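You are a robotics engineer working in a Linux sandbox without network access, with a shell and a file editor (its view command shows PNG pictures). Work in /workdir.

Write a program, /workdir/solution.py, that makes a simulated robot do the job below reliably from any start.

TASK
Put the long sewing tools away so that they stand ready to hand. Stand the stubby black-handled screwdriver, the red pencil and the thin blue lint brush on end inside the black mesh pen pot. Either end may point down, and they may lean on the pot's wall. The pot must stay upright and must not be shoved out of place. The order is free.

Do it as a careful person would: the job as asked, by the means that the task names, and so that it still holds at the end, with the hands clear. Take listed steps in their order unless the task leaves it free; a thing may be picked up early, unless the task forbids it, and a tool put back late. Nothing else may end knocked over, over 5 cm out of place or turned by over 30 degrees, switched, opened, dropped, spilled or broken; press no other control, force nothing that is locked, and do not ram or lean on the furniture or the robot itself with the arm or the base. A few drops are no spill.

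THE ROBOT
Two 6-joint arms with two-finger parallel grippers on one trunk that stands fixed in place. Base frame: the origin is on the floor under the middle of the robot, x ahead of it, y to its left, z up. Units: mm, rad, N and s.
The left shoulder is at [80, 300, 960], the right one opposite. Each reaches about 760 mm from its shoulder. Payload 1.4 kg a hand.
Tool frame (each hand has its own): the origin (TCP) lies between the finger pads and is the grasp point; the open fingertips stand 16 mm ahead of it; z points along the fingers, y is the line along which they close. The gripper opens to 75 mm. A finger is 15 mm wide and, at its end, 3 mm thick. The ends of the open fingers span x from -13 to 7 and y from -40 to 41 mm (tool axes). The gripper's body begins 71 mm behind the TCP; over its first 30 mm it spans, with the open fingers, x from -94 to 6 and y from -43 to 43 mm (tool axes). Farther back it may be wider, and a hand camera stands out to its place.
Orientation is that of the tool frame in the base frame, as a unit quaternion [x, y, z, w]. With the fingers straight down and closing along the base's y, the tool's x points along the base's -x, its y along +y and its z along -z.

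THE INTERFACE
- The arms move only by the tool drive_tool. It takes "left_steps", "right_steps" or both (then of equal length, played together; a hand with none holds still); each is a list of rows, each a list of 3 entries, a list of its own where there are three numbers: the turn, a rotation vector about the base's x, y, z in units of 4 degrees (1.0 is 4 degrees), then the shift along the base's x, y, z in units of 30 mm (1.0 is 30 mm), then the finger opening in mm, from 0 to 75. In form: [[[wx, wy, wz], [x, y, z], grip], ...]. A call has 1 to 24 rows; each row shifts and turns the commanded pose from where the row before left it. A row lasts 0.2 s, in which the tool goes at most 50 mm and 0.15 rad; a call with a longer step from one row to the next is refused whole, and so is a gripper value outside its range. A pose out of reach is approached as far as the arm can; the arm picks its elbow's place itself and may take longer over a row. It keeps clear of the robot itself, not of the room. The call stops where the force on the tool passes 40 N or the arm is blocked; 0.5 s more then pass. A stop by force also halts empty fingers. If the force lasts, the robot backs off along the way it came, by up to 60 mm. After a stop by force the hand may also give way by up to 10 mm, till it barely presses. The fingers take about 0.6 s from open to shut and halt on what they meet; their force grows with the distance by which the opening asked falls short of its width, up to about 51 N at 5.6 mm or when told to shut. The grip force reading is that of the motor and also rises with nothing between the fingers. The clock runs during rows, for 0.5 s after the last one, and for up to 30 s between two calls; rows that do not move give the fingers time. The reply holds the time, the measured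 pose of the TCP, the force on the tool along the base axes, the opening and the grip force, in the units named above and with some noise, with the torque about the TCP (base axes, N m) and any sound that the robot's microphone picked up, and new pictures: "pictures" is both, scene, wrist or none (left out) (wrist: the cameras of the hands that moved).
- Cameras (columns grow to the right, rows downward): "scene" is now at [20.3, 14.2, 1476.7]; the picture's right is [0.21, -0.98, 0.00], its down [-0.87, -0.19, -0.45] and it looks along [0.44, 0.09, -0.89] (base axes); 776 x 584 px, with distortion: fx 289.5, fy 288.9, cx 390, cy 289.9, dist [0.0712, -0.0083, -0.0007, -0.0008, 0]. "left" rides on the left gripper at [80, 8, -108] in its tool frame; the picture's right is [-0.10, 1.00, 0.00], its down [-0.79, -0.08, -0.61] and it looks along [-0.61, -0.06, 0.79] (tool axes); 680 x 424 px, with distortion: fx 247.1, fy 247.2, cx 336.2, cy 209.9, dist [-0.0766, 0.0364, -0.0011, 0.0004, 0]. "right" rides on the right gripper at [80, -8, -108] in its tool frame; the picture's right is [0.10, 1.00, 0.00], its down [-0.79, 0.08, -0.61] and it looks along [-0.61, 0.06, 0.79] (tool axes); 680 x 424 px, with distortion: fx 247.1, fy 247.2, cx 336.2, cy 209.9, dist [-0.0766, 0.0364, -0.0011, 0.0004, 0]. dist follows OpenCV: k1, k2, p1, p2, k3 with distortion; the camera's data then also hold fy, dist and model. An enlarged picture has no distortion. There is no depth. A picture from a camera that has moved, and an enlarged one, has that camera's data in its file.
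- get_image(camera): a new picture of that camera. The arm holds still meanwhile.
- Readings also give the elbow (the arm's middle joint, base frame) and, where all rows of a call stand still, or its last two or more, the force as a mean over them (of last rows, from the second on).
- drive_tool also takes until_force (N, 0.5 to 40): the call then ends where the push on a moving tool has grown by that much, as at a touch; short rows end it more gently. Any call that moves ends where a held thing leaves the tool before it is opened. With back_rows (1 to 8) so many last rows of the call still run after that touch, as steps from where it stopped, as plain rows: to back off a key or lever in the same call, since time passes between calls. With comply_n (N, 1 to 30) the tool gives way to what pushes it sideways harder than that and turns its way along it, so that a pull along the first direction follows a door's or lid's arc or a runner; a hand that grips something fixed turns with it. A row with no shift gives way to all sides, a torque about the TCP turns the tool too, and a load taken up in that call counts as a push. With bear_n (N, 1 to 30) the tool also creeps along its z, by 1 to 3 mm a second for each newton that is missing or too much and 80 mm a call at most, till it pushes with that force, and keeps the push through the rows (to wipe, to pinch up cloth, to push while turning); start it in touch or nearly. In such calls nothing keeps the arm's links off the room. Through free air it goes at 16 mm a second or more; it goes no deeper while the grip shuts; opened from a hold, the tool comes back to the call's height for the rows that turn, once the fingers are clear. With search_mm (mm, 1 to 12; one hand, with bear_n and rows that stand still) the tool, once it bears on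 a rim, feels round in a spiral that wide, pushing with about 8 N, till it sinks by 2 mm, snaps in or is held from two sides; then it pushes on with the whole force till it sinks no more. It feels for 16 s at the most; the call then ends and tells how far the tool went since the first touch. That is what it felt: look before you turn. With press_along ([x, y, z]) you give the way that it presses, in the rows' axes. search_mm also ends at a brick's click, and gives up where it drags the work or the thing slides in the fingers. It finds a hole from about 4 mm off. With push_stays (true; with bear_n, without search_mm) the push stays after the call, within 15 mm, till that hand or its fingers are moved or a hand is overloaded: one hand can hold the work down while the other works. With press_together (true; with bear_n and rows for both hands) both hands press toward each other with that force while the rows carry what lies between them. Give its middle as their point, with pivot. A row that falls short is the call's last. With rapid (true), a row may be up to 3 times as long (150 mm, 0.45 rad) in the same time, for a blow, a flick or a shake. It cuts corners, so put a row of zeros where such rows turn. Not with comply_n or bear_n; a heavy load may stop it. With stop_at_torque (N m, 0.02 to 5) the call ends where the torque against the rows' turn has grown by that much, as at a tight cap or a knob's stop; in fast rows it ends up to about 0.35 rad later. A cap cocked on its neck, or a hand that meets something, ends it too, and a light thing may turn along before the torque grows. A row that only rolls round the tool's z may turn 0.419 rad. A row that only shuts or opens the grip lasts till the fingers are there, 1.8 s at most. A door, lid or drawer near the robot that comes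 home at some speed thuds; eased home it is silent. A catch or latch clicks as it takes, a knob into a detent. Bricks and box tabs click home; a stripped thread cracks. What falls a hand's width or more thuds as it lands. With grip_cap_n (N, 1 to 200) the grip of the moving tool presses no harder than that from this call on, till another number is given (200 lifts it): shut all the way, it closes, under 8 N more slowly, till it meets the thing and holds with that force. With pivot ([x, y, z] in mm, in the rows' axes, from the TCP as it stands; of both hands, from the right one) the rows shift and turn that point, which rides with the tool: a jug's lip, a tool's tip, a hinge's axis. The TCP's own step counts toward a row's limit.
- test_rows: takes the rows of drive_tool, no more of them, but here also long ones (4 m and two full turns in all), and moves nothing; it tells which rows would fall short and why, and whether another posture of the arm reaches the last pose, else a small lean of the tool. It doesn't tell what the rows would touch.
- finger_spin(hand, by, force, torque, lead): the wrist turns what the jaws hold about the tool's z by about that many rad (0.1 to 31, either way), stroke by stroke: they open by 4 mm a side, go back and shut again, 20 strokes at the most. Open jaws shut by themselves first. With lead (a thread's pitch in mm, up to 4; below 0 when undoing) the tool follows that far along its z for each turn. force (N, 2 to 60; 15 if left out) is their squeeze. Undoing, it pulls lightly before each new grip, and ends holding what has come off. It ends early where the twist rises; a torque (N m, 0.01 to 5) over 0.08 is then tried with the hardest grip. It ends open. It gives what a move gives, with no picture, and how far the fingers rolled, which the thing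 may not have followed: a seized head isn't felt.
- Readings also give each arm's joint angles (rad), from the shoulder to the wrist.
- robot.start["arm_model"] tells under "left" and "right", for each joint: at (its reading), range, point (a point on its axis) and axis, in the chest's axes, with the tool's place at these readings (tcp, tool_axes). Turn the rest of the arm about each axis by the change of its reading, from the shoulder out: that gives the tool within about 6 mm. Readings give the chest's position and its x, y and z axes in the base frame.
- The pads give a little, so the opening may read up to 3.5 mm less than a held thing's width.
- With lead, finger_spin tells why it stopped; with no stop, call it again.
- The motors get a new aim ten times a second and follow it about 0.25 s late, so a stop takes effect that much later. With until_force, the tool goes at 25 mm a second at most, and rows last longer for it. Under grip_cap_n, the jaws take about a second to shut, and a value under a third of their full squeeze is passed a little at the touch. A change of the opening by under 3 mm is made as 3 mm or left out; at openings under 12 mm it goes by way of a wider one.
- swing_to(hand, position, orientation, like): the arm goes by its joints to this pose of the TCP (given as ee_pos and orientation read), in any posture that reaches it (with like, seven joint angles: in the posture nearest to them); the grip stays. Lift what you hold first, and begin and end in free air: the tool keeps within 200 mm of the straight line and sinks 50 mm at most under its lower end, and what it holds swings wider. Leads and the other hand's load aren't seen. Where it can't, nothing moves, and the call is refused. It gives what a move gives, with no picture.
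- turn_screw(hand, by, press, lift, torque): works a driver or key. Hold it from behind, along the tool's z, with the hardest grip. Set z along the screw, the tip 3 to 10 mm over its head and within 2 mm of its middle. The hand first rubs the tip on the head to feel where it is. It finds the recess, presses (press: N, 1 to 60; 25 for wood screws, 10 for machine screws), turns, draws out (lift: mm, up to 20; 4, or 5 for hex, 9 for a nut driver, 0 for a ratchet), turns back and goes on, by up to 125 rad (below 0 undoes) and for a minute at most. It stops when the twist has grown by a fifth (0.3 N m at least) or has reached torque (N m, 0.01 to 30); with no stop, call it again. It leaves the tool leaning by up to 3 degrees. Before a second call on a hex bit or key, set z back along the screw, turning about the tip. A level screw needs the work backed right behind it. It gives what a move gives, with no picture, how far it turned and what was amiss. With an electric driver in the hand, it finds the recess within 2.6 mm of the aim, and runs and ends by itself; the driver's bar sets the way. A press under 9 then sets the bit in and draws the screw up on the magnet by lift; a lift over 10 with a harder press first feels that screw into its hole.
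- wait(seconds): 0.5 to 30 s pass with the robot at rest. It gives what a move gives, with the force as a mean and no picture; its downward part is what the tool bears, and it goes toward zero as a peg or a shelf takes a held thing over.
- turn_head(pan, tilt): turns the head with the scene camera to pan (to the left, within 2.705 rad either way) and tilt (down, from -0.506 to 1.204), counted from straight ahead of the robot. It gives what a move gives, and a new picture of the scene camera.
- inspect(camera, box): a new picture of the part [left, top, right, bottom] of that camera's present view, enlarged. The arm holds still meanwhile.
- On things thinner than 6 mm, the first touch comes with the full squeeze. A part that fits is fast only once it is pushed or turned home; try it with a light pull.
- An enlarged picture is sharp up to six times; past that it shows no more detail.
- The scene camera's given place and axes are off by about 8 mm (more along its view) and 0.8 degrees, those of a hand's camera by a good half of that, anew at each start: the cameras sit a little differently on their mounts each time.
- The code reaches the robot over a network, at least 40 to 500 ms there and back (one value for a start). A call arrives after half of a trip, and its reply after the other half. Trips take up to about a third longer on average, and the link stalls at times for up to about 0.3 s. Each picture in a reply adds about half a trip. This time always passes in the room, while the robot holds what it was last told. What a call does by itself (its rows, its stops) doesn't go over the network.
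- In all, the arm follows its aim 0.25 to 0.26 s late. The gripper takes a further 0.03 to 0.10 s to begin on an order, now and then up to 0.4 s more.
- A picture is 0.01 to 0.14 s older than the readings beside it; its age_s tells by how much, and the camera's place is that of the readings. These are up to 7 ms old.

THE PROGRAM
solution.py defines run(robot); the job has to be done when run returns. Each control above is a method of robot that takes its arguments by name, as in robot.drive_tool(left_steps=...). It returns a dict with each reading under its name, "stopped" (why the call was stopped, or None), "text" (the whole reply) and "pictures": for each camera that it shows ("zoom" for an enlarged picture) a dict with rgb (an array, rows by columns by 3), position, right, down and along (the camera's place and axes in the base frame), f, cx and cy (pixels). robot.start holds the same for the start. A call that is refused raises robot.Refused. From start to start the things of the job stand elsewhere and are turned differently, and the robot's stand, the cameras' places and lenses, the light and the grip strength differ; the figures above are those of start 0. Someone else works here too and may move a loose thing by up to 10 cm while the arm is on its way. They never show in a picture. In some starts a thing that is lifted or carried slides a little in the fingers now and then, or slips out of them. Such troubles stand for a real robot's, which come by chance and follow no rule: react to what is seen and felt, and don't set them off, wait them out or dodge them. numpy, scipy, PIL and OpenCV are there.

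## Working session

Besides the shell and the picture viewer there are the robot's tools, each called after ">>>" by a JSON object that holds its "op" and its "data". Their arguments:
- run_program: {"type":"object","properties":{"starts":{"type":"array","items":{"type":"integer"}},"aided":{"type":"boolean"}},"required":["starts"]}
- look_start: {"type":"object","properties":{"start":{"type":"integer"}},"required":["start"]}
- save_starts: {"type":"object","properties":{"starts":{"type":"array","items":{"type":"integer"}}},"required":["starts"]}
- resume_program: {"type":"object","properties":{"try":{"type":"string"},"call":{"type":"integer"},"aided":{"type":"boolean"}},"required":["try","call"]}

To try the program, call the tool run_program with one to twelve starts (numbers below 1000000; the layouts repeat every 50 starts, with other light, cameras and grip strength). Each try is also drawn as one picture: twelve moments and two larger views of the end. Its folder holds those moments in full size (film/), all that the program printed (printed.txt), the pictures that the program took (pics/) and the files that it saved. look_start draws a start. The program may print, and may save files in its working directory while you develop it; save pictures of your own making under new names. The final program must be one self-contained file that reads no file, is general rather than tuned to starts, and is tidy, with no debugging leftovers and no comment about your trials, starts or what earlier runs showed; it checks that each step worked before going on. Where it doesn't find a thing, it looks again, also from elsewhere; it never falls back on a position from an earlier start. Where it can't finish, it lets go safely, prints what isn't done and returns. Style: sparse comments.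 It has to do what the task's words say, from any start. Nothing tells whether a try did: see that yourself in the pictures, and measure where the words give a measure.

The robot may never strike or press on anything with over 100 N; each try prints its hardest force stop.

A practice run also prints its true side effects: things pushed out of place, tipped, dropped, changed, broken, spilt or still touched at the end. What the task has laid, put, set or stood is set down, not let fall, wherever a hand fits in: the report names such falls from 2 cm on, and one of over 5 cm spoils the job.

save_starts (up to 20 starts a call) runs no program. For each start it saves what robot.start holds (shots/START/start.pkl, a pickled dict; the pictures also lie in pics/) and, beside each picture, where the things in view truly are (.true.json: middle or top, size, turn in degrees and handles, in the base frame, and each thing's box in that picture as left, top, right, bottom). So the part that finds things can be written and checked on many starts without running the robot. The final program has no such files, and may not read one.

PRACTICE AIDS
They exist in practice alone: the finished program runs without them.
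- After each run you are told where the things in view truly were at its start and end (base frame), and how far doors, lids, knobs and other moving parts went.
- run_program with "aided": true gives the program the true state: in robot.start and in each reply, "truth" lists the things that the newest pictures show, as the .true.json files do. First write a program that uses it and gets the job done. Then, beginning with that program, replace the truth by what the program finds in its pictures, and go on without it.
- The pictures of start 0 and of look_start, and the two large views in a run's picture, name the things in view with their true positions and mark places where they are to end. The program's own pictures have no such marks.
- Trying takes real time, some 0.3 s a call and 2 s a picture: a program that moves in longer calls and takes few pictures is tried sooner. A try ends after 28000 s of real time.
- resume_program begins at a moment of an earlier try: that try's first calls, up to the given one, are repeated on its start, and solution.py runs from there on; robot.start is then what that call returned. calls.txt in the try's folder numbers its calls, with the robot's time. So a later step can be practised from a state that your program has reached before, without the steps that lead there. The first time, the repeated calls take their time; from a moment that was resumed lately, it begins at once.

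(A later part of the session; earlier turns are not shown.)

```bash
cd /workdir && wc -l solution.py && ls runs | tail -12 && ls runs/027_start32 && grep -n "hook\|truth" solution.py | head
```

```text
1467 solution.py
025_start77
026_start101
026_start105
026_start107
026_start118
026_start120
026_start122
027_start30
027_start31
027_start32
027_start33
027_start34
calls.txt
film
film.png
pics
printed.txt
solution.py
```

```bash
cd /workdir && cat runs/027_start32/printed.txt; echo ----; cat runs/027_start34/printed.txt; echo; head -c 6000 runs/027_start32/calls.txt
```

```text
Trying again: the pencil is not in the fingers
Trying again: the pencil is not in the fingers
All three tools stand in the pot.
----
Trying again: the lint brush is not where it was
Trying again: the pencil is not in the fingers
All three tools stand in the pot.

1 5.6 s drive_tool
2 6.3 s drive_tool
3 10.7 s drive_tool
4 16.1 s drive_tool
5 16.8 s drive_tool
6 21.2 s drive_tool
7 22.3 s turn_head
8 22.4 s inspect
9 22.6 s inspect
10 40.2 s drive_tool
11 41.6 s drive_tool
12 41.7 s get_image
13 43.2 s drive_tool
14 44.0 s drive_tool
15 44.7 s drive_tool
16 45.7 s drive_tool
17 46.4 s drive_tool
18 47.2 s drive_tool
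19 48.0 s drive_tool
20 48.7 s drive_tool
21 49.5 s drive_tool
22 50.2 s drive_tool
23 51.0 s drive_tool
24 51.7 s drive_tool
25 52.5 s drive_tool
26 53.3 s drive_tool
27 54.0 s drive_tool
28 54.1 s get_image
29 56.3 s drive_tool
30 58.3 s drive_tool
31 64.3 s drive_tool
32 65.1 s drive_tool
33 65.9 s drive_tool
34 66.8 s drive_tool
35 67.6 s drive_tool
36 68.3 s drive_tool
37 69.1 s drive_tool
38 69.8 s drive_tool
39 70.6 s drive_tool
40 71.4 s drive_tool
41 72.1 s drive_tool
42 72.9 s drive_tool
43 73.6 s drive_tool
44 74.4 s drive_tool
45 75.6 s drive_tool
46 76.7 s drive_tool
47 78.5 s drive_tool
48 79.8 s drive_tool
49 85.3 s drive_tool
50 89.7 s drive_tool
51 93.1 s drive_tool
52 93.1 s inspect
53 93.2 s inspect
54 104.5 s drive_tool
55 108.6 s drive_tool
56 108.7 s get_image
57 110.2 s drive_tool
58 111.2 s drive_tool
59 111.9 s drive_tool
60 112.7 s drive_tool
61 113.4 s drive_tool
62 114.2 s drive_tool
63 114.9 s drive_tool
64 115.7 s drive_tool
65 116.5 s drive_tool
66 117.2 s drive_tool
67 117.3 s get_image
68 120.2 s drive_tool
69 122.2 s drive_tool
70 128.3 s drive_tool
71 130.5 s drive_tool
72 130.5 s inspect
73 130.9 s inspect
74 131.6 s inspect
75 134.0 s drive_tool
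76 134.9 s drive_tool
77 134.9 s inspect
78 135.1 s inspect
79 137.2 s drive_tool
80 137.9 s drive_tool
81 138.7 s drive_tool
82 138.8 s inspect
83 138.9 s inspect
84 140.8 s drive_tool
85 141.5 s drive_tool
86 142.3 s drive_tool
87 143.0 s drive_tool
88 143.8 s drive_tool
89 144.5 s drive_tool
90 145.4 s drive_tool
91 146.2 s drive_tool
92 146.9 s drive_tool
93 147.7 s drive_tool
94 148.4 s drive_tool
95 149.2 s drive_tool
96 149.9 s drive_tool
97 150.7 s drive_tool
98 151.5 s drive_tool
99 152.2 s drive_tool
100 153.0 s drive_tool
101 153.7 s drive_tool
102 154.5 s drive_tool
103 155.2 s drive_tool
104 156.4 s drive_tool
105 157.6 s drive_tool
106 159.3 s drive_tool
107 160.7 s drive_tool
108 165.4 s drive_tool
109 166.8 s drive_tool
110 166.8 s inspect
111 166.9 s inspect
112 168.9 s inspect
113 169.2 s inspect
114 170.0 s inspect
115 170.3 s inspect
116 171.1 s inspect
117 191.5 s drive_tool
118 191.5 s get_image
119 193.4 s drive_tool
120 194.4 s drive_tool
121 195.1 s drive_tool
122 195.9 s drive_tool
123 196.6 s drive_tool
124 197.6 s drive_tool
125 198.3 s drive_tool
126 199.1 s drive_tool
127 199.8 s drive_tool
128 199.9 s get_image
129 201.4 s drive_tool
130 202.6 s drive_tool
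131 203.4 s drive_tool
132 204.4 s drive_tool
133 205.1 s drive_tool
134 205.9 s drive_tool
135 206.7 s drive_tool
136 207.4 s drive_tool
137 208.2 s drive_tool
138 208.9 s drive_tool
139 209.7 s drive_tool
140 210.4 s drive_tool
141 211.2 s drive_tool
142 212.0 s drive_tool
143 212.0 s get_image
144 214.5 s drive_tool
145 216.5 s drive_tool
146 224.0 s drive_tool
147 224.9 s drive_tool
148 225.9 s drive_tool
149 226.7 s drive_tool
150 227.4 s drive_tool
151 228.2 s drive_tool
152 228.9 s drive_tool
153 229.7 s drive_tool
154 230.4 s drive_tool
155 231.2 s drive_tool
156 232.0 s drive_tool
157 232.7 s drive_tool
158 233.5 s drive_tool
159 234.8 s drive_tool
160 236.0 s drive_tool
161 237.8 s drive_tool
162 239.1 s drive_tool
163 244.6 s drive_tool
164 247.6 s drive_tool
165 249.9 s drive_tool
166 250.0 s inspect
167 250.1 s inspect
168 251.8 s inspect
169 252.1 s inspect
170 252.8 s inspect
171 253.1 s inspect
172 253.9 s inspect
173 263.9 s drive_tool
174 264.0 s get_image
175 265.7 s drive_tool
176 266.4 s drive_tool
177 267.4 s drive_tool
178 268.1 s drive_tool
179 268.9 s drive_tool
180 269.7 s drive_tool
181 270.4 s drive_tool
182 271.2 s drive_tool
183 271.9 s drive_tool
184 272.7 s drive_tool
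185 273.5 s drive_tool
186 273.5 s get_image
187 275.8 s drive_tool
188 277.8 s drive_tool
189 282.9 s drive_tool
190 283.0 s inspect
191 283.4 s inspect
192 284.1 s inspect
193 286.3 s drive_tool
194 287.0 s drive_tool
195 287.8 s drive_tool
196 287.9 s inspect
197 288.0 s inspect
198 290.5 s drive_tool
199 291.2 s drive_tool
200 291.3 s inspect
201 291.4 s inspect
202 293.9 s drive_tool
203 294.8 s drive_tool
204 295.6 s drive_tool
205 295.6 s inspect
206 295.8 s inspect
207 298.1 s drive_tool
208 298.9 s drive_tool
209 299.6 s drive_tool
210 300.4 s drive_tool
211 301.3 s drive_tool
212 302.1 s drive_tool
213 302.9 s drive_tool
214 303.6 s drive_tool
215 304.5 s drive_tool
216 305.3 s drive_tool
217 306.1 s drive_tool
218 306.8 s drive_tool
219 307.6 s drive_tool
220 308.4 s drive_tool
221 309.1 s drive_tool
222 309.9 s drive_tool
223 310.6 s drive_tool
224 311.4 s drive_tool
225 312.6 s drive_tool
226 313.7 s drive_tool
227 315.5 s drive_tool
228 316.8 s drive_tool
229 321.3 s drive_tool
230 324.1 s drive_tool
231 324.1 s inspect
232 324.3 s inspect
233 326.0 s inspect
234 326.2 s inspect
235 327.1 s inspect
236 327.3 s inspect
237 328.0 s inspect
238 356.6 s drive_tool
239 356.7 s get_image
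240 358.8 s drive_tool
241 359.6 s drive_tool
242 360.3 s drive_tool
243 361.3 s drive_tool
244 362.0 s drive_tool
245 362.8 s drive_tool
246 363.5 s drive_tool
247 364.3 s drive_tool
248 365.1 s drive_tool
249 365.8 s drive_tool
250 366.6 s drive_tool
251 367.3 s drive_tool
252 368.1 s drive_tool
253 368.8 s drive_tool
254 369.6 s drive_tool
255 370.4 s drive_tool
256 371.1 s drive_tool
257 371.2 s get_image
258 374.0 s drive_tool
259 375.9 s drive_tool
260 382.8 s drive_tool
261 383.5 s drive_tool
262 384.4 s drive_tool
263 385.3 s drive_tool
264 386.1 s drive_tool
265 386.9 s drive_tool
266 387.6 s drive_tool
267 388.4 s drive_tool
268 389.1 s drive_tool
269 389.9 s drive_tool
270 390.6 s drive_tool
271 391.4 s drive_tool
272 392.2 s drive_tool
273 392.9 s drive_tool
274 393.7 s drive_t
```

View /workdir/runs/027_start32/film.png

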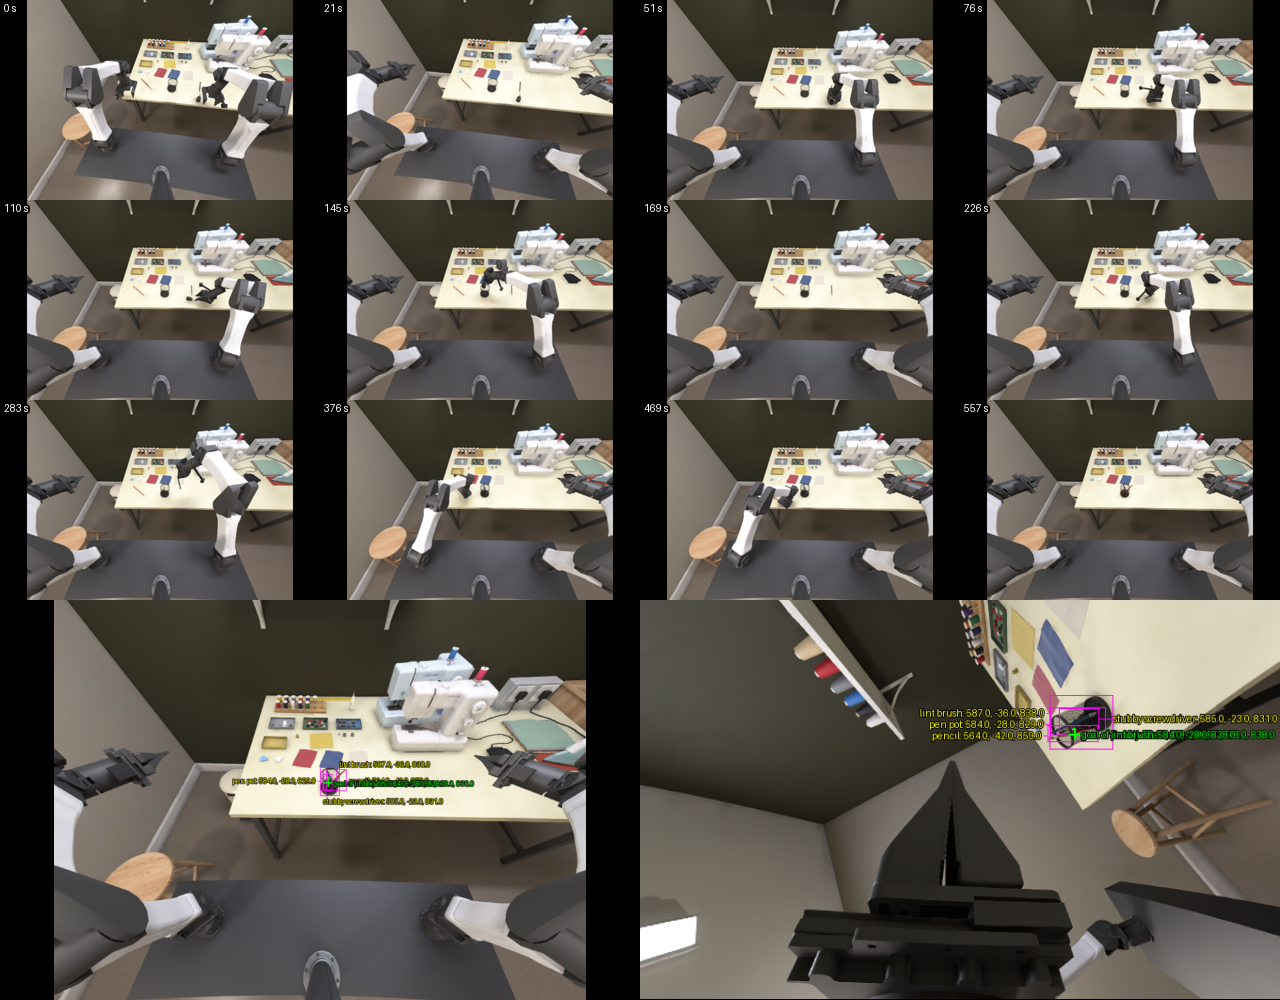

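```bash
cd /workdir && cat src/e_job.py
```

```text
# ---------------------------------------------------------------- the job

POT_LIKENESS = 0.18  # the least score of a pot that counts as seen


class Job:
    def __init__(self, robot):
        self.robot = robot
        self.arms = {side: Arm(robot, side) for side in SIDES}
        self.head = self.scene = None
        self.gazes = itertools.cycle([(0.0, 0.95), (0.0, 0.85), (0.3, 0.9), (-0.3, 0.9)])
        self.offset = np.zeros(3)  # from the head's positions to the arms'
        self.offsets = []          # as measured at each tool
        self.sighting = None       # by a hand, of a tool that may have been moved
        self.inserted = {}         # tool: which end went down
        self.failed = []           # grasps that did not work

    # ------------------------------------------------------------ looking

    def turn_head(self):
        pan, tilt = next(self.gazes)
        self.head = View(self.robot.turn_head(pan=pan, tilt=tilt)["pictures"]["scene"], 850)

    def zoom(self, points):
        view = zoom(self.robot, "scene", self.head, points - self.offset)
        view.camera = view.camera.shifted(self.offset)
        return view

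    def side_view(self, arm, radius, height):
        """The room about the pot from a free hand's camera, set to agree with the head; None if it isn't seen."""
        for _ in arm.lookouts:
            self.park(arm)
            seen = self.scene.foot
            for doubt in (72, 8):
                view = arm.zoom(column(seen, radius + doubt, -doubt / 2, height + doubt / 2))
                seen, tilt, score = find_tilted_pot(view, seen, doubt)
            if score > POT_LIKENESS:
                view.camera = view.camera.turned(turn(-tilt), seen + POT_TOP).shifted(self.scene.foot - seen)
                return view
            arm.lookouts.reverse()
        return None

    def locate_pot(self, view, reach):
        """Finds the pot again within reach of its last place; returns how far it has moved."""
        foot, score = find_pot(view, table_spots(self.scene.foot, reach, reach, 4, TABLE))
        if score < POT_LIKENESS:
            raise Setback("the pot is not to be seen")
        moved, self.scene.foot = norm(foot - self.scene.foot), foot
        return moved

    def find_contents(self, views):
        """Notes how the tools that were put into the pot stand in it."""
        scene, views = self.scene, copy.deepcopy([view for view in views if view])
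        for view in views:
            hide_rim_and_floor(view, scene.foot)
        for tool, way in self.inserted.items():
            rod, _ = find_standing(views, tool, way, scene.foot)
            if rod:
                scene.standing[tool] = rod.shifted(-scene.foot)

    def survey(self, far=760, wide=450):
        """Looks over the table for the pot, the tools and the free room; returns the region searched."""
        self.settle()
        views = [self.zoom(grid([290, far], [-60 * sign, wide * sign], [TABLE, POT_RIM])) for sign in (1, -1)]
        region = [(far + 290) / 2, 0], (far - 290) / 2, wide
        foot, score = max((find_pot(view, table_spots(*region, 5, TABLE)) for view in views), key=lambda f: f[1])
        if score < POT_LIKENESS:
            self.turn_head()
            raise Setback("the pot is not to be seen")
        scene = self.scene = Scene(views, foot, self.scene.standing if self.scene else {})
        if self.inserted:
            above = self.zoom(column(foot, 60, 0, 180))
            self.locate_pot(above, 12)
            self.find_contents([above] + [self.side_view(arm, 50, 160) for arm in self.arms.values()])
        for view in views:
            self.find_tools(view, region)
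        if self.sighting:
            (tool, expected, seen), self.sighting = self.sighting, None
            if tool in scene.lying and norm(scene.lying[tool].c - expected.c) < 5:
                self.trust(tool, seen)
        return region

    def trust(self, tool, seen):
        """Shifts all that the head sees so that it agrees with a hand's sighting of a tool."""
        by = (seen.at(tool.rest) - self.scene.lying[tool].at(tool.rest)) * (X + Y)
        self.offset = self.offset + by
        self.offsets.append(self.offset)
        self.scene.shift(by)
        self.scene.lying[tool] = tool.resting(seen)

    def settle(self):
        """Returns from the last sighting's offset to the usual one."""
        if self.offsets:
            usual = np.median(self.offsets, 0)
            self.scene.shift(usual - self.offset)
            self.offset = usual

    def find_tools(self, view, region, tools=TOOLS[::-1], demand=1.0):
        """Notes the tools that lie on the table in this view; what one tool explains is hidden from the next."""
        scene = self.scene
        view.hide(column(scene.foot, POT_OUTER, 0, POT_RIM - TABLE))
        for tool, rod in scene.standing.items():
            view.hide_tool(tool, rod.shifted(scene.foot))
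        for tool in tools:
            rod, score = find_lying(view, tool, table_spots(*region, 3, TABLE + tool.axis_height), (0, 2 * np.pi))
            if score > 0.28 * tool.half * demand ** 2 and is_plain(view, tool, rod, 0.33 * demand, 0.5 * demand):
                view.hide_tool(tool, rod)
                if score > scene.scores.get(tool, 0):
                    scene.lying[tool], scene.scores[tool] = rod, score
                    scene.standing.pop(tool, None)

    def search(self, tool):
        """Looks for a missing tool over more of the table, from each hand's side, and last for a faint likeness."""
        self.turn_head()
        region = self.survey(860, 560)
        views = self.scene.views
        for arm in self.arms.values():
            if tool in self.scene.lying or tool in self.scene.standing:
                return
            view = self.side_view(arm, 260, 100)
            if view:
                self.find_tools(view, region, [tool])
                views = views + [view]
        if tool not in self.scene.lying and tool not in self.inserted:
            for view in views:
                self.find_tools(view, region, [tool], 0.6)

    # ------------------------------------------------------------ on the table

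    def park(self, arm):
        if norm(arm.command.p - arm.lookouts[0].p) > 5:
            arm.travel(arm.lookouts[0], self.scene)
        if arm.grip > 0:
            arm.set_grip(0.0)  # open fingers hide part of the camera's view

    def other(self, arm):
        return next(other for other in self.arms.values() if other is not arm)

    def spot_from_above(self, arm, grasp):
        """Hovers over a lying tool and corrects the scene by what the hand's camera shows."""
        tool, rod = grasp.tool, self.scene.lying[grasp.tool]
        arm.grip = VIEWING
        arm.travel(grasp.hover(rod, self.scene), self.scene)
        view = arm.look(200, calibrate=True)
        spots = table_spots(rod.c, 46, 46, 2, arm.table + tool.axis_height)
        seen, _ = find_lying(view, tool, spots, bearing(rod.d) + np.array([-20, 21]) * DEG)
        if not is_plain(view, tool, seen, 0.25, 0.35):
            raise Setback(f"the {tool.name} is not where it was")
        if norm((seen.at(tool.rest) - rod.at(tool.rest))[:2]) > np.clip(grasp.gap(rod, self.scene) - 8, 14, 24):
            self.sighting = tool, rod, seen
            raise Setback(f"the {tool.name} may have been moved")
        self.trust(tool, seen)

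    def straddle(self, arm, grasp, leeway):
        """Sets the open fingers on the table on both sides of the tool; returns its pose as seen from there."""
        tool, rod = grasp.tool, self.scene.lying[grasp.tool]
        arm.grip, skid = grasp.opening, np.zeros(3)
        for attempt in range(4):
            if attempt:
                arm.lift(36)
            goal = grasp.pose(rod).shifted(-skid)
            if joint_room(arm.side, goal) < -0.025:
                raise Setback(f"the {tool.name} is out of this hand's reach")
            if not arm.touch_down(grasp.tip, goal):
                raise Setback("the fingers did not find the table")
            view, here = arm.look(150), arm.pose.place(grasp.tip)
            seen, _ = fit_lying(view, tool, tool.resting(rod, arm.fingertip_level()))
            if not is_plain(view, tool, seen, 0.14, 0.3):
                raise Setback(f"the {tool.name} is not between the fingers")
            along, across = (np.array([seen.d, np.cross(Z, seen.d)]) @ ((seen.at(grasp.station) - here) * (X + Y)))
            is_between = abs(across) < (8 if abs(grasp.lean) < 10 * DEG else 6)
            if is_between and abs(along) < leeway * (1 + attempt / 3):
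                return seen
            rod = seen if is_between else seen.shifted(((rod.c - seen.c) @ seen.d) * seen.d)
            skid = 0.5 * (here - goal.place(grasp.tip)) * (X + Y)
        raise Setback(f"the fingers do not get around the {tool.name}")

    def pick(self, arm, grasp, leeway):
        """Takes the tool under the hand, within leeway of the grasp's station, and lifts it a little."""
        tool = grasp.tool
        rod = self.straddle(arm, grasp, leeway)
        arm.set_grip(0.0)
        held = rod.within(arm.pose)
        arm.grasp, arm.tool, arm.held = grasp, tool, Rod(held.c * (X + Z), unit(held.d * (X + Z)))
        self.inserted.pop(tool, None)
        arm.lift(60, 9.0)

    def lay(self, arm, lie):
        """Sets the held tool down on the table."""
        grasp = arm.grasp.level()
        goal = grasp.pose(lie)
        arm.travel(goal.shifted(HOVER * Z), self.scene)
        arm.touch_down(grasp.tip, goal)
        arm.let_go(grasp.opening)

    def rake(self, arm, stroke, lie):
        """Draws the tool under the hand over the table."""
        rod = self.scene.lying[stroke.tool]
        pull, arm.grip = lie.c - rod.c, stroke.opening
        if not arm.touch_down(stroke.tip, stroke.pose(rod)):
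            raise Setback("the fingers did not find the table")
        arm.shift(pull + 35 * unit(pull) - 0.08 * norm(pull) * Z, 6.0)
        arm.line(arm.pose.shifted(-5 * unit(pull)))
        arm.lift(70)

    # ------------------------------------------------------------ at the pot

    def wait_by_pot(self, arm):
        """Carries the tool to just short of the pot; returns the hand's heading and the pot from two sides."""
        scene = self.scene
        for _ in range(4):
            yaw = plan_heading(arm.side, arm.tool, arm.held, scene, -0.03)
            if yaw is None:
                raise Setback("the pot is out of this hand's reach")
            arm.travel(approach(arm.side, yaw, lower_end(arm.tool, arm.held)[1], scene.foot, scene.edge()), scene)
            above = self.zoom(np.vstack([column(scene.foot, 150, 0, 100), scene.foot + 230 * Z]))
            moved = self.locate_pot(above, 112)
            beside = self.side_view(self.other(arm), 55, 220) if moved < 20 else None
            if beside:
                if moved > 4:
                    self.find_contents([above, beside])
                return yaw, [above, beside]
        raise Setback("the pot is not seen from two sides")

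    def line_up(self, arm, blocked):
        """Brings the tool over the pot; returns its way in and the pot's foot in the arm's readings, or None."""
        tool, scene = arm.tool, self.scene
        yaw, earlier = self.wait_by_pot(arm)
        foot, height = scene.foot, OVER_POT + 32
        entry = plan_entry(arm.side, tool, arm.held, yaw, scene, foot, blocked)
        arm.line(entry.pose(foot, height + 12), 15.0)
        for _ in range(4):
            arm.reach(entry.pose(foot, height), entry.end, 3.0, 3)
            views = [zoom_again(self.robot, view) for view in earlier]
            if self.locate_pot(views[0], 112) > 4:
                break
            for view, before in zip(views, earlier):
                view.show_change(before)
            seen, score = fit_carried(views, tool, arm.held, arm.pose.shifted(scene.foot - foot))
            if score < 3:
                self.other(arm).lookouts.reverse()
                break
            arm.held = arm.held.pivoted(FINGER_END * Z, seen.d @ arm.pose.R)
            foot = scene.foot + arm.pose.place(arm.held.c) - seen.c
            entry, height = plan_entry(arm.side, tool, arm.held, yaw, scene, foot, blocked), OVER_POT
            if norm(entry.pose(foot, height).p - arm.pose.p) < 9:
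                return entry, foot
        else:
            return entry, foot
        arm.lift(30)
        return None, None

    def insert(self, arm):
        """Stands the held tool in the pot."""
        tool, blocked = arm.tool, []

        def descend(height, step):
            floor = foot[2] + entry.spot[2]
            return arm.lower(entry.end, lambda z: entry.pose(foot, z - floor), floor + height, step)

        self.settle()
        for _ in range(5):
            entry, foot = self.line_up(arm, blocked)
            if entry is None:
                continue
            arm.reach(entry.pose(foot, OVER_POT), entry.end, 2.0, 4)
            if not descend(16, 7.0):
                descend(6 if tool.fat else 2, 4.0)
            if arm.pose.place(entry.end)[2] - entry.aim(foot, 0)[2] < 16:
                self.inserted[tool] = lower_end(tool, arm.held)[0]
                arm.let_go(44 if arm.fingertip_level() > POT_RIM + 15 else arm.opening + (9 if tool.fat else 14))
                return
            blocked.append(entry.aim(0, 70))
            arm.line(entry.pose(foot, OVER_POT + 30))
        raise Setback(f"the {tool.name} does not go down into the pot")

    # ------------------------------------------------------------ the whole

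    def reaching_sides(self, tool):
        """The arms that get the tool into the pot with ease, or else at all."""
        held = pot_grasps(tool, SIDES, tool.pitches)[0].held()
        choices = ([side for side in SIDES if plan_heading(side, tool, held, self.scene, least) is not None]
                   for least in (0.1, 0.05, 0.0))
        return next((sides for sides in choices if sides), [])

    def advance(self, tool):
        """Puts the tool into the pot, or first to where it is easier to take."""
        for _ in range(3):
            task = tool, self.scene, self.reaching_sides(tool), self.failed
            grasp, lie = plan_pot_grasp(*task), None
            if grasp is None:
                grasp, lie = plan_shift(*task)
            if grasp is None:
                raise Setback(f"no hand reaches the {tool.name} and the pot")
            arm = self.arms[grasp.side]
            self.park(self.other(arm))
            self.failed.append(grasp)
            self.spot_from_above(arm, grasp)
            if grasp.room(self.scene.lying[tool]) > 0.015 and grasp.gap(self.scene.lying[tool], self.scene) > 3:
                break
        if lie is None:
            self.pick(arm, grasp, 3.5 if tool.fat else 7)
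            self.insert(arm)
        elif isinstance(grasp, Stroke):
            self.rake(arm, grasp, plan_pull(grasp, self.scene) or lie)
        else:
            self.pick(arm, grasp, 7 if tool.fat else 15)
            self.lay(arm, plan_lie(grasp, free_lies(tool, self.scene, task[2]), self.scene) or lie)
        self.failed.clear()

    def clear_hands(self):
        """Sets down whatever is still held and parks both arms."""
        for arm in self.arms.values():
            if arm.tool:
                balls = placed(arm.balls(), arm.pose)
                if self.scene.pot_gap(balls) < 10:
                    arm.lift(max(POT_RIM + 40 - balls[:, 2].min(), 0))
                lies = free_lies(arm.tool, self.scene, self.reaching_sides(arm.tool) or SIDES)
                self.lay(arm, plan_lie(arm.grasp, lies, self.scene) or self.scene.lying[arm.tool])
            elif self.scene and (arm.fingertip_level() < TABLE + 36
                                 or self.scene.pot_gap(placed(arm.balls(), arm.pose)) < 10):
                arm.let_go(max(arm.opening, 20))
            self.park(arm)

    def work(self):
        """Returns the tools that are not seen to stand in the pot."""
        tries = Counter()
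        for _ in range(60):
            try:
                self.clear_hands()
                if self.head is None:
                    self.turn_head()
                self.survey()
                tool = next((tool for tool in TOOLS if tool not in self.scene.standing and tries[tool] < 16), None)
                if tool is None:
                    break
                tries[tool] += 1
                if tool not in self.scene.lying:
                    self.search(tool)
                    tries[tool] += 5 * (tool not in self.scene.lying)
                if tool in self.scene.lying:
                    self.advance(tool)
            except (Setback, self.robot.Refused) as setback:
                print(f"Trying again: {setback}")
        return [tool for tool in TOOLS if not self.scene or tool not in self.scene.standing]


def run(robot):
    left_over = Job(robot).work()
    for tool in left_over:
        print(f"Not done: the {tool.name} is not seen to stand in the pot.")
    if not left_over:
        print("All three tools stand in the pot.")
```

```bash
cd /workdir && grep -n "not in the fingers" -B14 -A6 src/d_arm.py; sed -n '340,520p' runs/027_start32/calls.txt | awk '{printf "%s:%s:%s  ", $1,$2,substr($4,1,1)}'; echo; grep -v "drive_tool$\|inspect$\|get_image$" runs/027_start32/calls.txt runs/027_start34/calls.txt; ls runs/027_start32/pics | tail -40
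```

```text
38-
39-    def follow(self, poses, grips=None):
40-        """Sends the poses as rows, each with its opening or else with the present one."""
41-        steps = [(step, grip) for a, b, grip in zip([self.command] + poses, poses, grips or itertools.repeat(self.grip))
42-                 for step in a.steps_to(b, 40, 0.14)]
43-        for first in range(0, len(steps), 24):
44-            part = [(self.command, None)] + steps[first:first + 24]
45-            rows = [[(rotvec(b.R @ a.R.T) / (4 * DEG)).tolist(), ((b.p - a.p) / 30).tolist(), float(grip)]
46-                    for (a, _), (b, grip) in zip(part, part[1:])]
47-            reply = self.robot.drive_tool(**{f"{self.side}_steps": rows}, grip_cap_n=GRIP_FORCE)
48-            self._read(reply)
49-            self.command = self.pose if reply["stopped"] else part[-1][0]
50-            if self.tool and not self.is_holding():
51-                name, self.tool = self.tool.name, None
52:                raise Setback(f"the {name} is not in the fingers")
53-            if reply["stopped"]:
54-                raise Setback(reply["stopped"])
55-
56-    def set_grip(self, opening):
57-        self.grip = opening
58-        self.follow([self.command] * 2)
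340:483.9:i  341:484.6:i  342:493.7:d  343:493.8:g  344:495.2:d  345:496.2:d  346:496.9:d  347:497.7:d  348:498.5:d  349:499.3:d  350:500.1:d  351:500.9:d  352:501.6:d  353:502.4:d  354:503.1:d  355:503.2:g  356:506.2:d  357:508.2:d  358:512.7:d  359:512.8:i  360:513.1:i  361:513.8:i  362:516.7:d  363:517.7:d  364:517.7:i  365:517.9:i  366:520.6:d  367:521.5:d  368:522.3:d  369:522.4:i  370:522.5:i  371:524.7:d  372:525.4:d  373:526.2:d  374:527.0:d  375:527.7:d  376:528.5:d  377:529.2:d  378:530.0:d  379:530.7:d  380:531.5:d  381:532.3:d  382:533.0:d  383:533.8:d  384:534.5:d  385:535.3:d  386:536.0:d  387:536.8:d  388:537.6:d  389:538.3:d  390:539.1:d  391:539.8:d  392:541.0:d  393:542.1:d  394:543.9:d  395:545.3:d  396:550.2:d  397:553.1:d  398:553.2:i  399:553.3:i  400:554.9:i  401:555.2:i  402:555.9:i  403:556.1:i  404:556.8:i  
runs/027_start32/calls.txt:7 22.3 s turn_head
runs/027_start34/calls.txt:7 24.5 s turn_head
376_zoom.json
376_zoom.png
377_zoom.json
377_zoom.png
378_zoom.json
378_zoom.png
379_zoom.json
379_zoom.png
381_left.json
381_left.png
394_left.json
394_left.png
398_zoom.json
398_zoom.png
399_zoom.json
399_zoom.png
400_zoom.json
400_zoom.png
403_zoom.json
403_zoom.png
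404_zoom.json
404_zoom.png
409_zoom.json
409_zoom.png
410_zoom.json
410_zoom.png
439_zoom.json
439_zoom.png
440_zoom.json
440_zoom.png
441_zoom.json
441_zoom.png
442_zoom.json
442_zoom.png
443_zoom.json
443_zoom.png
444_zoom.json
444_zoom.png
445_zoom.json
445_zoom.png
```

>>> {"op": "run_program", "data": {"starts": [35,36,37,38,39]}}

```text
start 35: the program ran to its end; ended at 1550 s after 587 calls; force stops 0; side effects: none; picture: runs/028_start35/film.png
truly, at the start (base frame, mm): stubby screwdriver middle [517.0, -166.0, 796.0], turned 20.0 degrees; pen pot middle [539.0, 33.0, 829.0], turned -170.0 degrees; pencil middle [648.0, 29.0, 784.0], turned -94.0 degrees; lint brush middle [601.0, -335.0, 784.0], turned 124.0 degrees; marking chalk middle [774.0, 261.0, 783.0], turned -70.0 degrees; calico swatch middle [774.0, -233.0, 780.0], its own corners [[707.0, -181.0, 781.0], [711.0, -280.0, 780.0], [840.0, -282.0, 780.0], [835.0, -184.0, 781.0]], 100% lying open; marking chalk middle [771.0, 189.0, 783.0], turned -20.0 degrees; denim swatch middle [773.0, -94.0, 781.0], its own corners [[721.0, -28.0, 781.0], [700.0, -124.0, 781.0], [824.0, -157.0, 781.0], [845.0, -61.0, 781.0]], 100% lying open
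truly, at the end (base frame, mm): stubby screwdriver middle [548.0, 43.0, 831.0], turned 33.0 degrees; pen pot middle [539.0, 33.0, 829.0], turned -170.0 degrees; pencil middle [701.0, 26.0, 784.0], turned -83.0 degrees; lint brush middle [525.0, 14.0, 843.0], turned -79.0 degrees
truly, parts that move: front machine presser foot slides from 0 (shut) to 9 (open) mm: -0 at the start, -0 to -0 on the way, -0 at the end; tweezers leg turns from 0 (shut) to 3 (open) degrees: -0 at the start, -0 to -0 on the way, -0 at the end; front machine tension dial turns from 0 (shut) to 200 (open) degrees: 80 at the start, 80 to 80 on the way, 80 at the end; front machine reverse lever slides from 0 (shut) to 13 (open) mm: -0 at the start, -0 to -0 on the way, -0 at the end; front machine stitch length dial turns from 0 (shut) to 120 (open) degrees: 40 at the start, 40 to 40 on the way, 40 at the end; front machine threader grip turns from 0 (shut) to 10 (open) degrees: -0 at the start, -0 to -0 on the way, -0 at the end; front machine needle bar slides from 0 (shut) to 32 (open) mm: 0 at the start, 0 to 0 on the way, 0 at the end
Trying again: the screwdriver is not where it was
Trying again: the pencil may have been moved
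Trying again: the pencil may have been moved
Trying again: the pencil may have been moved
Trying again: the pencil is not in the fingers
Trying again: the pencil is not in the fingers
Trying again: stopped in row 2 (left hand): the held thing left the tool; the commanded pose is now the measured one
Trying again: the pencil may have been moved
Trying again: the pencil may have been moved
Trying again: the pencil may have been moved
Trying again: the pencil may have been moved
Trying again: the pencil is not where it was
Trying again: the pencil may have been moved
Trying again: the pencil may have been moved
Trying again: the pencil may have been moved
Trying again: the pencil is not in the fingers
Trying again: the pencil is not in the fingers
Not done: the pencil is not seen to stand in the pot.

start 36: the program ran to its end; ended at 510 s after 317 calls; force stops 0; side effects: none; picture: runs/028_start36/film.png
truly, at the start (base frame, mm): stubby screwdriver middle [465.0, -111.0, 796.0], turned 50.0 degrees; pen pot middle [490.0, 8.0, 829.0], turned -102.0 degrees; pencil middle [523.0, 131.0, 784.0], turned 168.0 degrees; lint brush middle [630.0, -121.0, 784.0], turned 104.0 degrees; marking chalk middle [721.0, 289.0, 783.0], turned -20.0 degrees; marking chalk middle [724.0, 361.0, 783.0], turned -70.0 degrees; calico swatch middle [724.0, -133.0, 780.0], its own corners [[657.0, -81.0, 781.0], [661.0, -180.0, 780.0], [790.0, -182.0, 780.0], [785.0, -84.0, 781.0]], 100% lying open; cotton swatch middle [733.0, 147.0, 780.0], its own corners [[679.0, 212.0, 780.0], [661.0, 115.0, 782.0], [786.0, 84.0, 780.0], [804.0, 181.0, 780.0]], 100% lying open
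truly, at the end (base frame, mm): stubby screwdriver middle [494.0, 24.0, 832.0], turned 71.0 degrees; pen pot middle [490.0, 8.0, 829.0], turned -102.0 degrees; pencil middle [507.0, 18.0, 857.0], turned 62.0 degrees; lint brush middle [489.0, 9.0, 834.0], turned -124.0 degrees; front machine stitch dial middle [796.0, -608.0, 1010.0], turned to 0.0 degrees (shut 0.0, open 180.0); front machine tension dial middle [858.0, -462.0, 1073.0], turned to 80.0 degrees (shut 0.0, open 200.0)
truly, parts that move: front machine stitch dial turns from 0 (shut) to 180 (open) degrees: 0 at the start, 0 to 0 on the way, 0 at the end; front machine tension dial turns from 0 (shut) to 200 (open) degrees: 80 at the start, 80 to 80 on the way, 80 at the end; front machine bobbin cover slides from 0 (shut) to 32 (open) mm: 0 at the start, 0 to 0 on the way, 0 at the end; front machine threader grip turns from 0 (shut) to 10 (open) degrees: -0 at the start, -0 to -0 on the way, -0 at the end; front machine presser foot slides from 0 (shut) to 9 (open) mm: -0 at the start, -0 to -0 on the way, -0 at the end; tweezers leg turns from 0 (shut) to 3 (open) degrees: -0 at the start, -0 to -0 on the way, -0 at the end; front machine stitch length dial turns from 0 (shut) to 120 (open) degrees: 40 at the start, 40 to 40 on the way, 40 at the end; front machine reverse lever slides from 0 (shut) to 13 (open) mm: -0 at the start, -0 to -0 on the way, -0 at the end
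Trying again: the screwdriver may have been moved
All three tools stand in the pot.

start 37: the program ran to its end; ended at 448 s after 282 calls; force stops 0; side effects: none; picture: runs/028_start37/film.png
truly, at the start (base frame, mm): stubby screwdriver middle [439.0, -160.0, 796.0], turned -96.0 degrees; pen pot middle [590.0, 142.0, 829.0], turned -50.0 degrees; pencil middle [456.0, 168.0, 784.0], turned -50.0 degrees; lint brush middle [552.0, -126.0, 784.0], turned -135.0 degrees; marking chalk middle [724.0, 311.0, 783.0], turned -70.0 degrees; marking chalk middle [721.0, 239.0, 783.0], turned -20.0 degrees; calico swatch middle [724.0, -183.0, 780.0], its own corners [[657.0, -131.0, 781.0], [661.0, -230.0, 780.0], [790.0, -232.0, 780.0], [785.0, -134.0, 781.0]], 100% lying open; cotton swatch middle [733.0, 97.0, 780.0], its own corners [[679.0, 162.0, 780.0], [661.0, 65.0, 782.0], [786.0, 34.0, 780.0], [804.0, 131.0, 780.0]], 100% lying open; denim swatch middle [723.0, -44.0, 781.0], its own corners [[671.0, 22.0, 781.0], [650.0, -74.0, 781.0], [774.0, -107.0, 781.0], [795.0, -11.0, 781.0]], 100% lying open
truly, at the end (base frame, mm): stubby screwdriver middle [592.0, 144.0, 831.0], turned -127.0 degrees; pen pot middle [590.0, 139.0, 829.0], turned -54.0 degrees; pencil middle [575.0, 151.0, 856.0], turned -73.0 degrees; lint brush middle [590.0, 115.0, 842.0], turned 65.0 degrees
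truly, parts that move: front machine tension dial turns from 0 (shut) to 200 (open) degrees: 80 at the start, 80 to 80 on the way, 80 at the end; front machine stitch dial turns from 0 (shut) to 180 (open) degrees: 0 at the start, 0 to 0 on the way, 0 at the end; front machine presser foot slides from 0 (shut) to 9 (open) mm: -0 at the start, -0 to -0 on the way, -0 at the end; tweezers leg turns from 0 (shut) to 3 (open) degrees: -0 at the start, -0 to -0 on the way, -0 at the end
All three tools stand in the pot.

start 38: the program ran to its end; ended at 411 s after 287 calls; force stops 0; side effects: none; picture: runs/028_start38/film.png
truly, at the start (base frame, mm): stubby screwdriver middle [463.0, -99.0, 796.0], turned 64.0 degrees; pen pot middle [464.0, 44.0, 829.0], turned -6.0 degrees; pencil middle [446.0, 260.0, 784.0], turned -136.0 degrees; lint brush middle [528.0, -272.0, 784.0], turned -108.0 degrees; marking chalk middle [724.0, 311.0, 783.0], turned -70.0 degrees; marking chalk middle [721.0, 239.0, 783.0], turned -20.0 degrees; calico swatch middle [724.0, -183.0, 780.0], its own corners [[657.0, -131.0, 781.0], [661.0, -230.0, 780.0], [790.0, -232.0, 780.0], [785.0, -134.0, 781.0]], 100% lying open; cotton swatch middle [733.0, 97.0, 780.0], its own corners [[679.0, 162.0, 780.0], [661.0, 65.0, 782.0], [786.0, 34.0, 780.0], [804.0, 131.0, 780.0]], 100% lying open; denim swatch middle [723.0, -44.0, 781.0], its own corners [[671.0, 22.0, 781.0], [650.0, -74.0, 781.0], [774.0, -107.0, 781.0], [795.0, -11.0, 781.0]], 100% lying open
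truly, at the end (base frame, mm): stubby screwdriver middle [468.0, 57.0, 831.0], turned 46.0 degrees; pen pot middle [464.0, 44.0, 829.0], turned -6.0 degrees; pencil middle [458.0, 62.0, 858.0], turned 90.0 degrees; lint brush middle [472.0, 42.0, 835.0], turned -107.0 degrees
truly, parts that move: front machine bobbin cover slides from 0 (shut) to 32 (open) mm: 0 at the start, 0 to 0 on the way, 0 at the end; front machine tension dial turns from 0 (shut) to 200 (open) degrees: 80 at the start, 80 to 80 on the way, 80 at the end; front machine presser foot slides from 0 (shut) to 9 (open) mm: -0 at the start, -0 to -0 on the way, -0 at the end; tweezers leg turns from 0 (shut) to 3 (open) degrees: -0 at the start, -0 to -0 on the way, -0 at the end; front machine stitch dial turns from 0 (shut) to 180 (open) degrees: 0 at the start, 0 to 0 on the way, 0 at the end; front machine stitch length dial turns from 0 (shut) to 120 (open) degrees: 40 at the start, 40 to 40 on the way, 40 at the end
Trying again: the screwdriver may have been moved
All three tools stand in the pot.

start 39: the program ran to its end; ended at 447 s after 285 calls; force stops 0; side effects: none; picture: runs/028_start39/film.png
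truly, at the start (base frame, mm): stubby screwdriver middle [438.0, -199.0, 796.0], turned 92.0 degrees; pen pot middle [514.0, -65.0, 829.0], turned -180.0 degrees; pencil middle [600.0, 252.0, 784.0], turned 48.0 degrees; lint brush middle [595.0, -333.0, 784.0], turned 86.0 degrees; marking chalk middle [724.0, 261.0, 783.0], turned -70.0 degrees; calico swatch middle [724.0, -233.0, 780.0], its own corners [[657.0, -181.0, 781.0], [661.0, -280.0, 780.0], [790.0, -282.0, 780.0], [785.0, -184.0, 781.0]], 100% lying open; marking chalk middle [721.0, 189.0, 783.0], turned -20.0 degrees; denim swatch middle [723.0, -94.0, 781.0], its own corners [[671.0, -28.0, 781.0], [650.0, -124.0, 781.0], [774.0, -157.0, 781.0], [795.0, -61.0, 781.0]], 100% lying open; cotton swatch middle [733.0, 47.0, 780.0], its own corners [[679.0, 112.0, 780.0], [661.0, 15.0, 782.0], [786.0, -16.0, 780.0], [804.0, 81.0, 780.0]], 100% lying open
truly, at the end (base frame, mm): stubby screwdriver middle [516.0, -63.0, 831.0], turned -109.0 degrees; pen pot middle [514.0, -65.0, 829.0], turned -180.0 degrees; pencil middle [499.0, -50.0, 857.0], turned -89.0 degrees; lint brush middle [512.0, -76.0, 842.0], turned -111.0 degrees
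truly, parts that move: front machine bobbin cover slides from 0 (shut) to 32 (open) mm: 0 at the start, 0 to 0 on the way, 0 at the end; front machine threader grip turns from 0 (shut) to 10 (open) degrees: -0 at the start, -0 to -0 on the way, -0 at the end; tweezers leg turns from 0 (shut) to 3 (open) degrees: -0 at the start, -0 to -0 on the way, -0 at the end; front machine needle bar slides from 0 (shut) to 32 (open) mm: 0 at the start, 0 to 0 on the way, 0 at the end; front machine take-up lever slides from 0 (shut) to 46 (open) mm: 0 at the start, 0 to 0 on the way, 0 at the end; front machine presser foot slides from 0 (shut) to 9 (open) mm: -0 at the start, -0 to -0 on the way, -0 at the end
All three tools stand in the pot.
```

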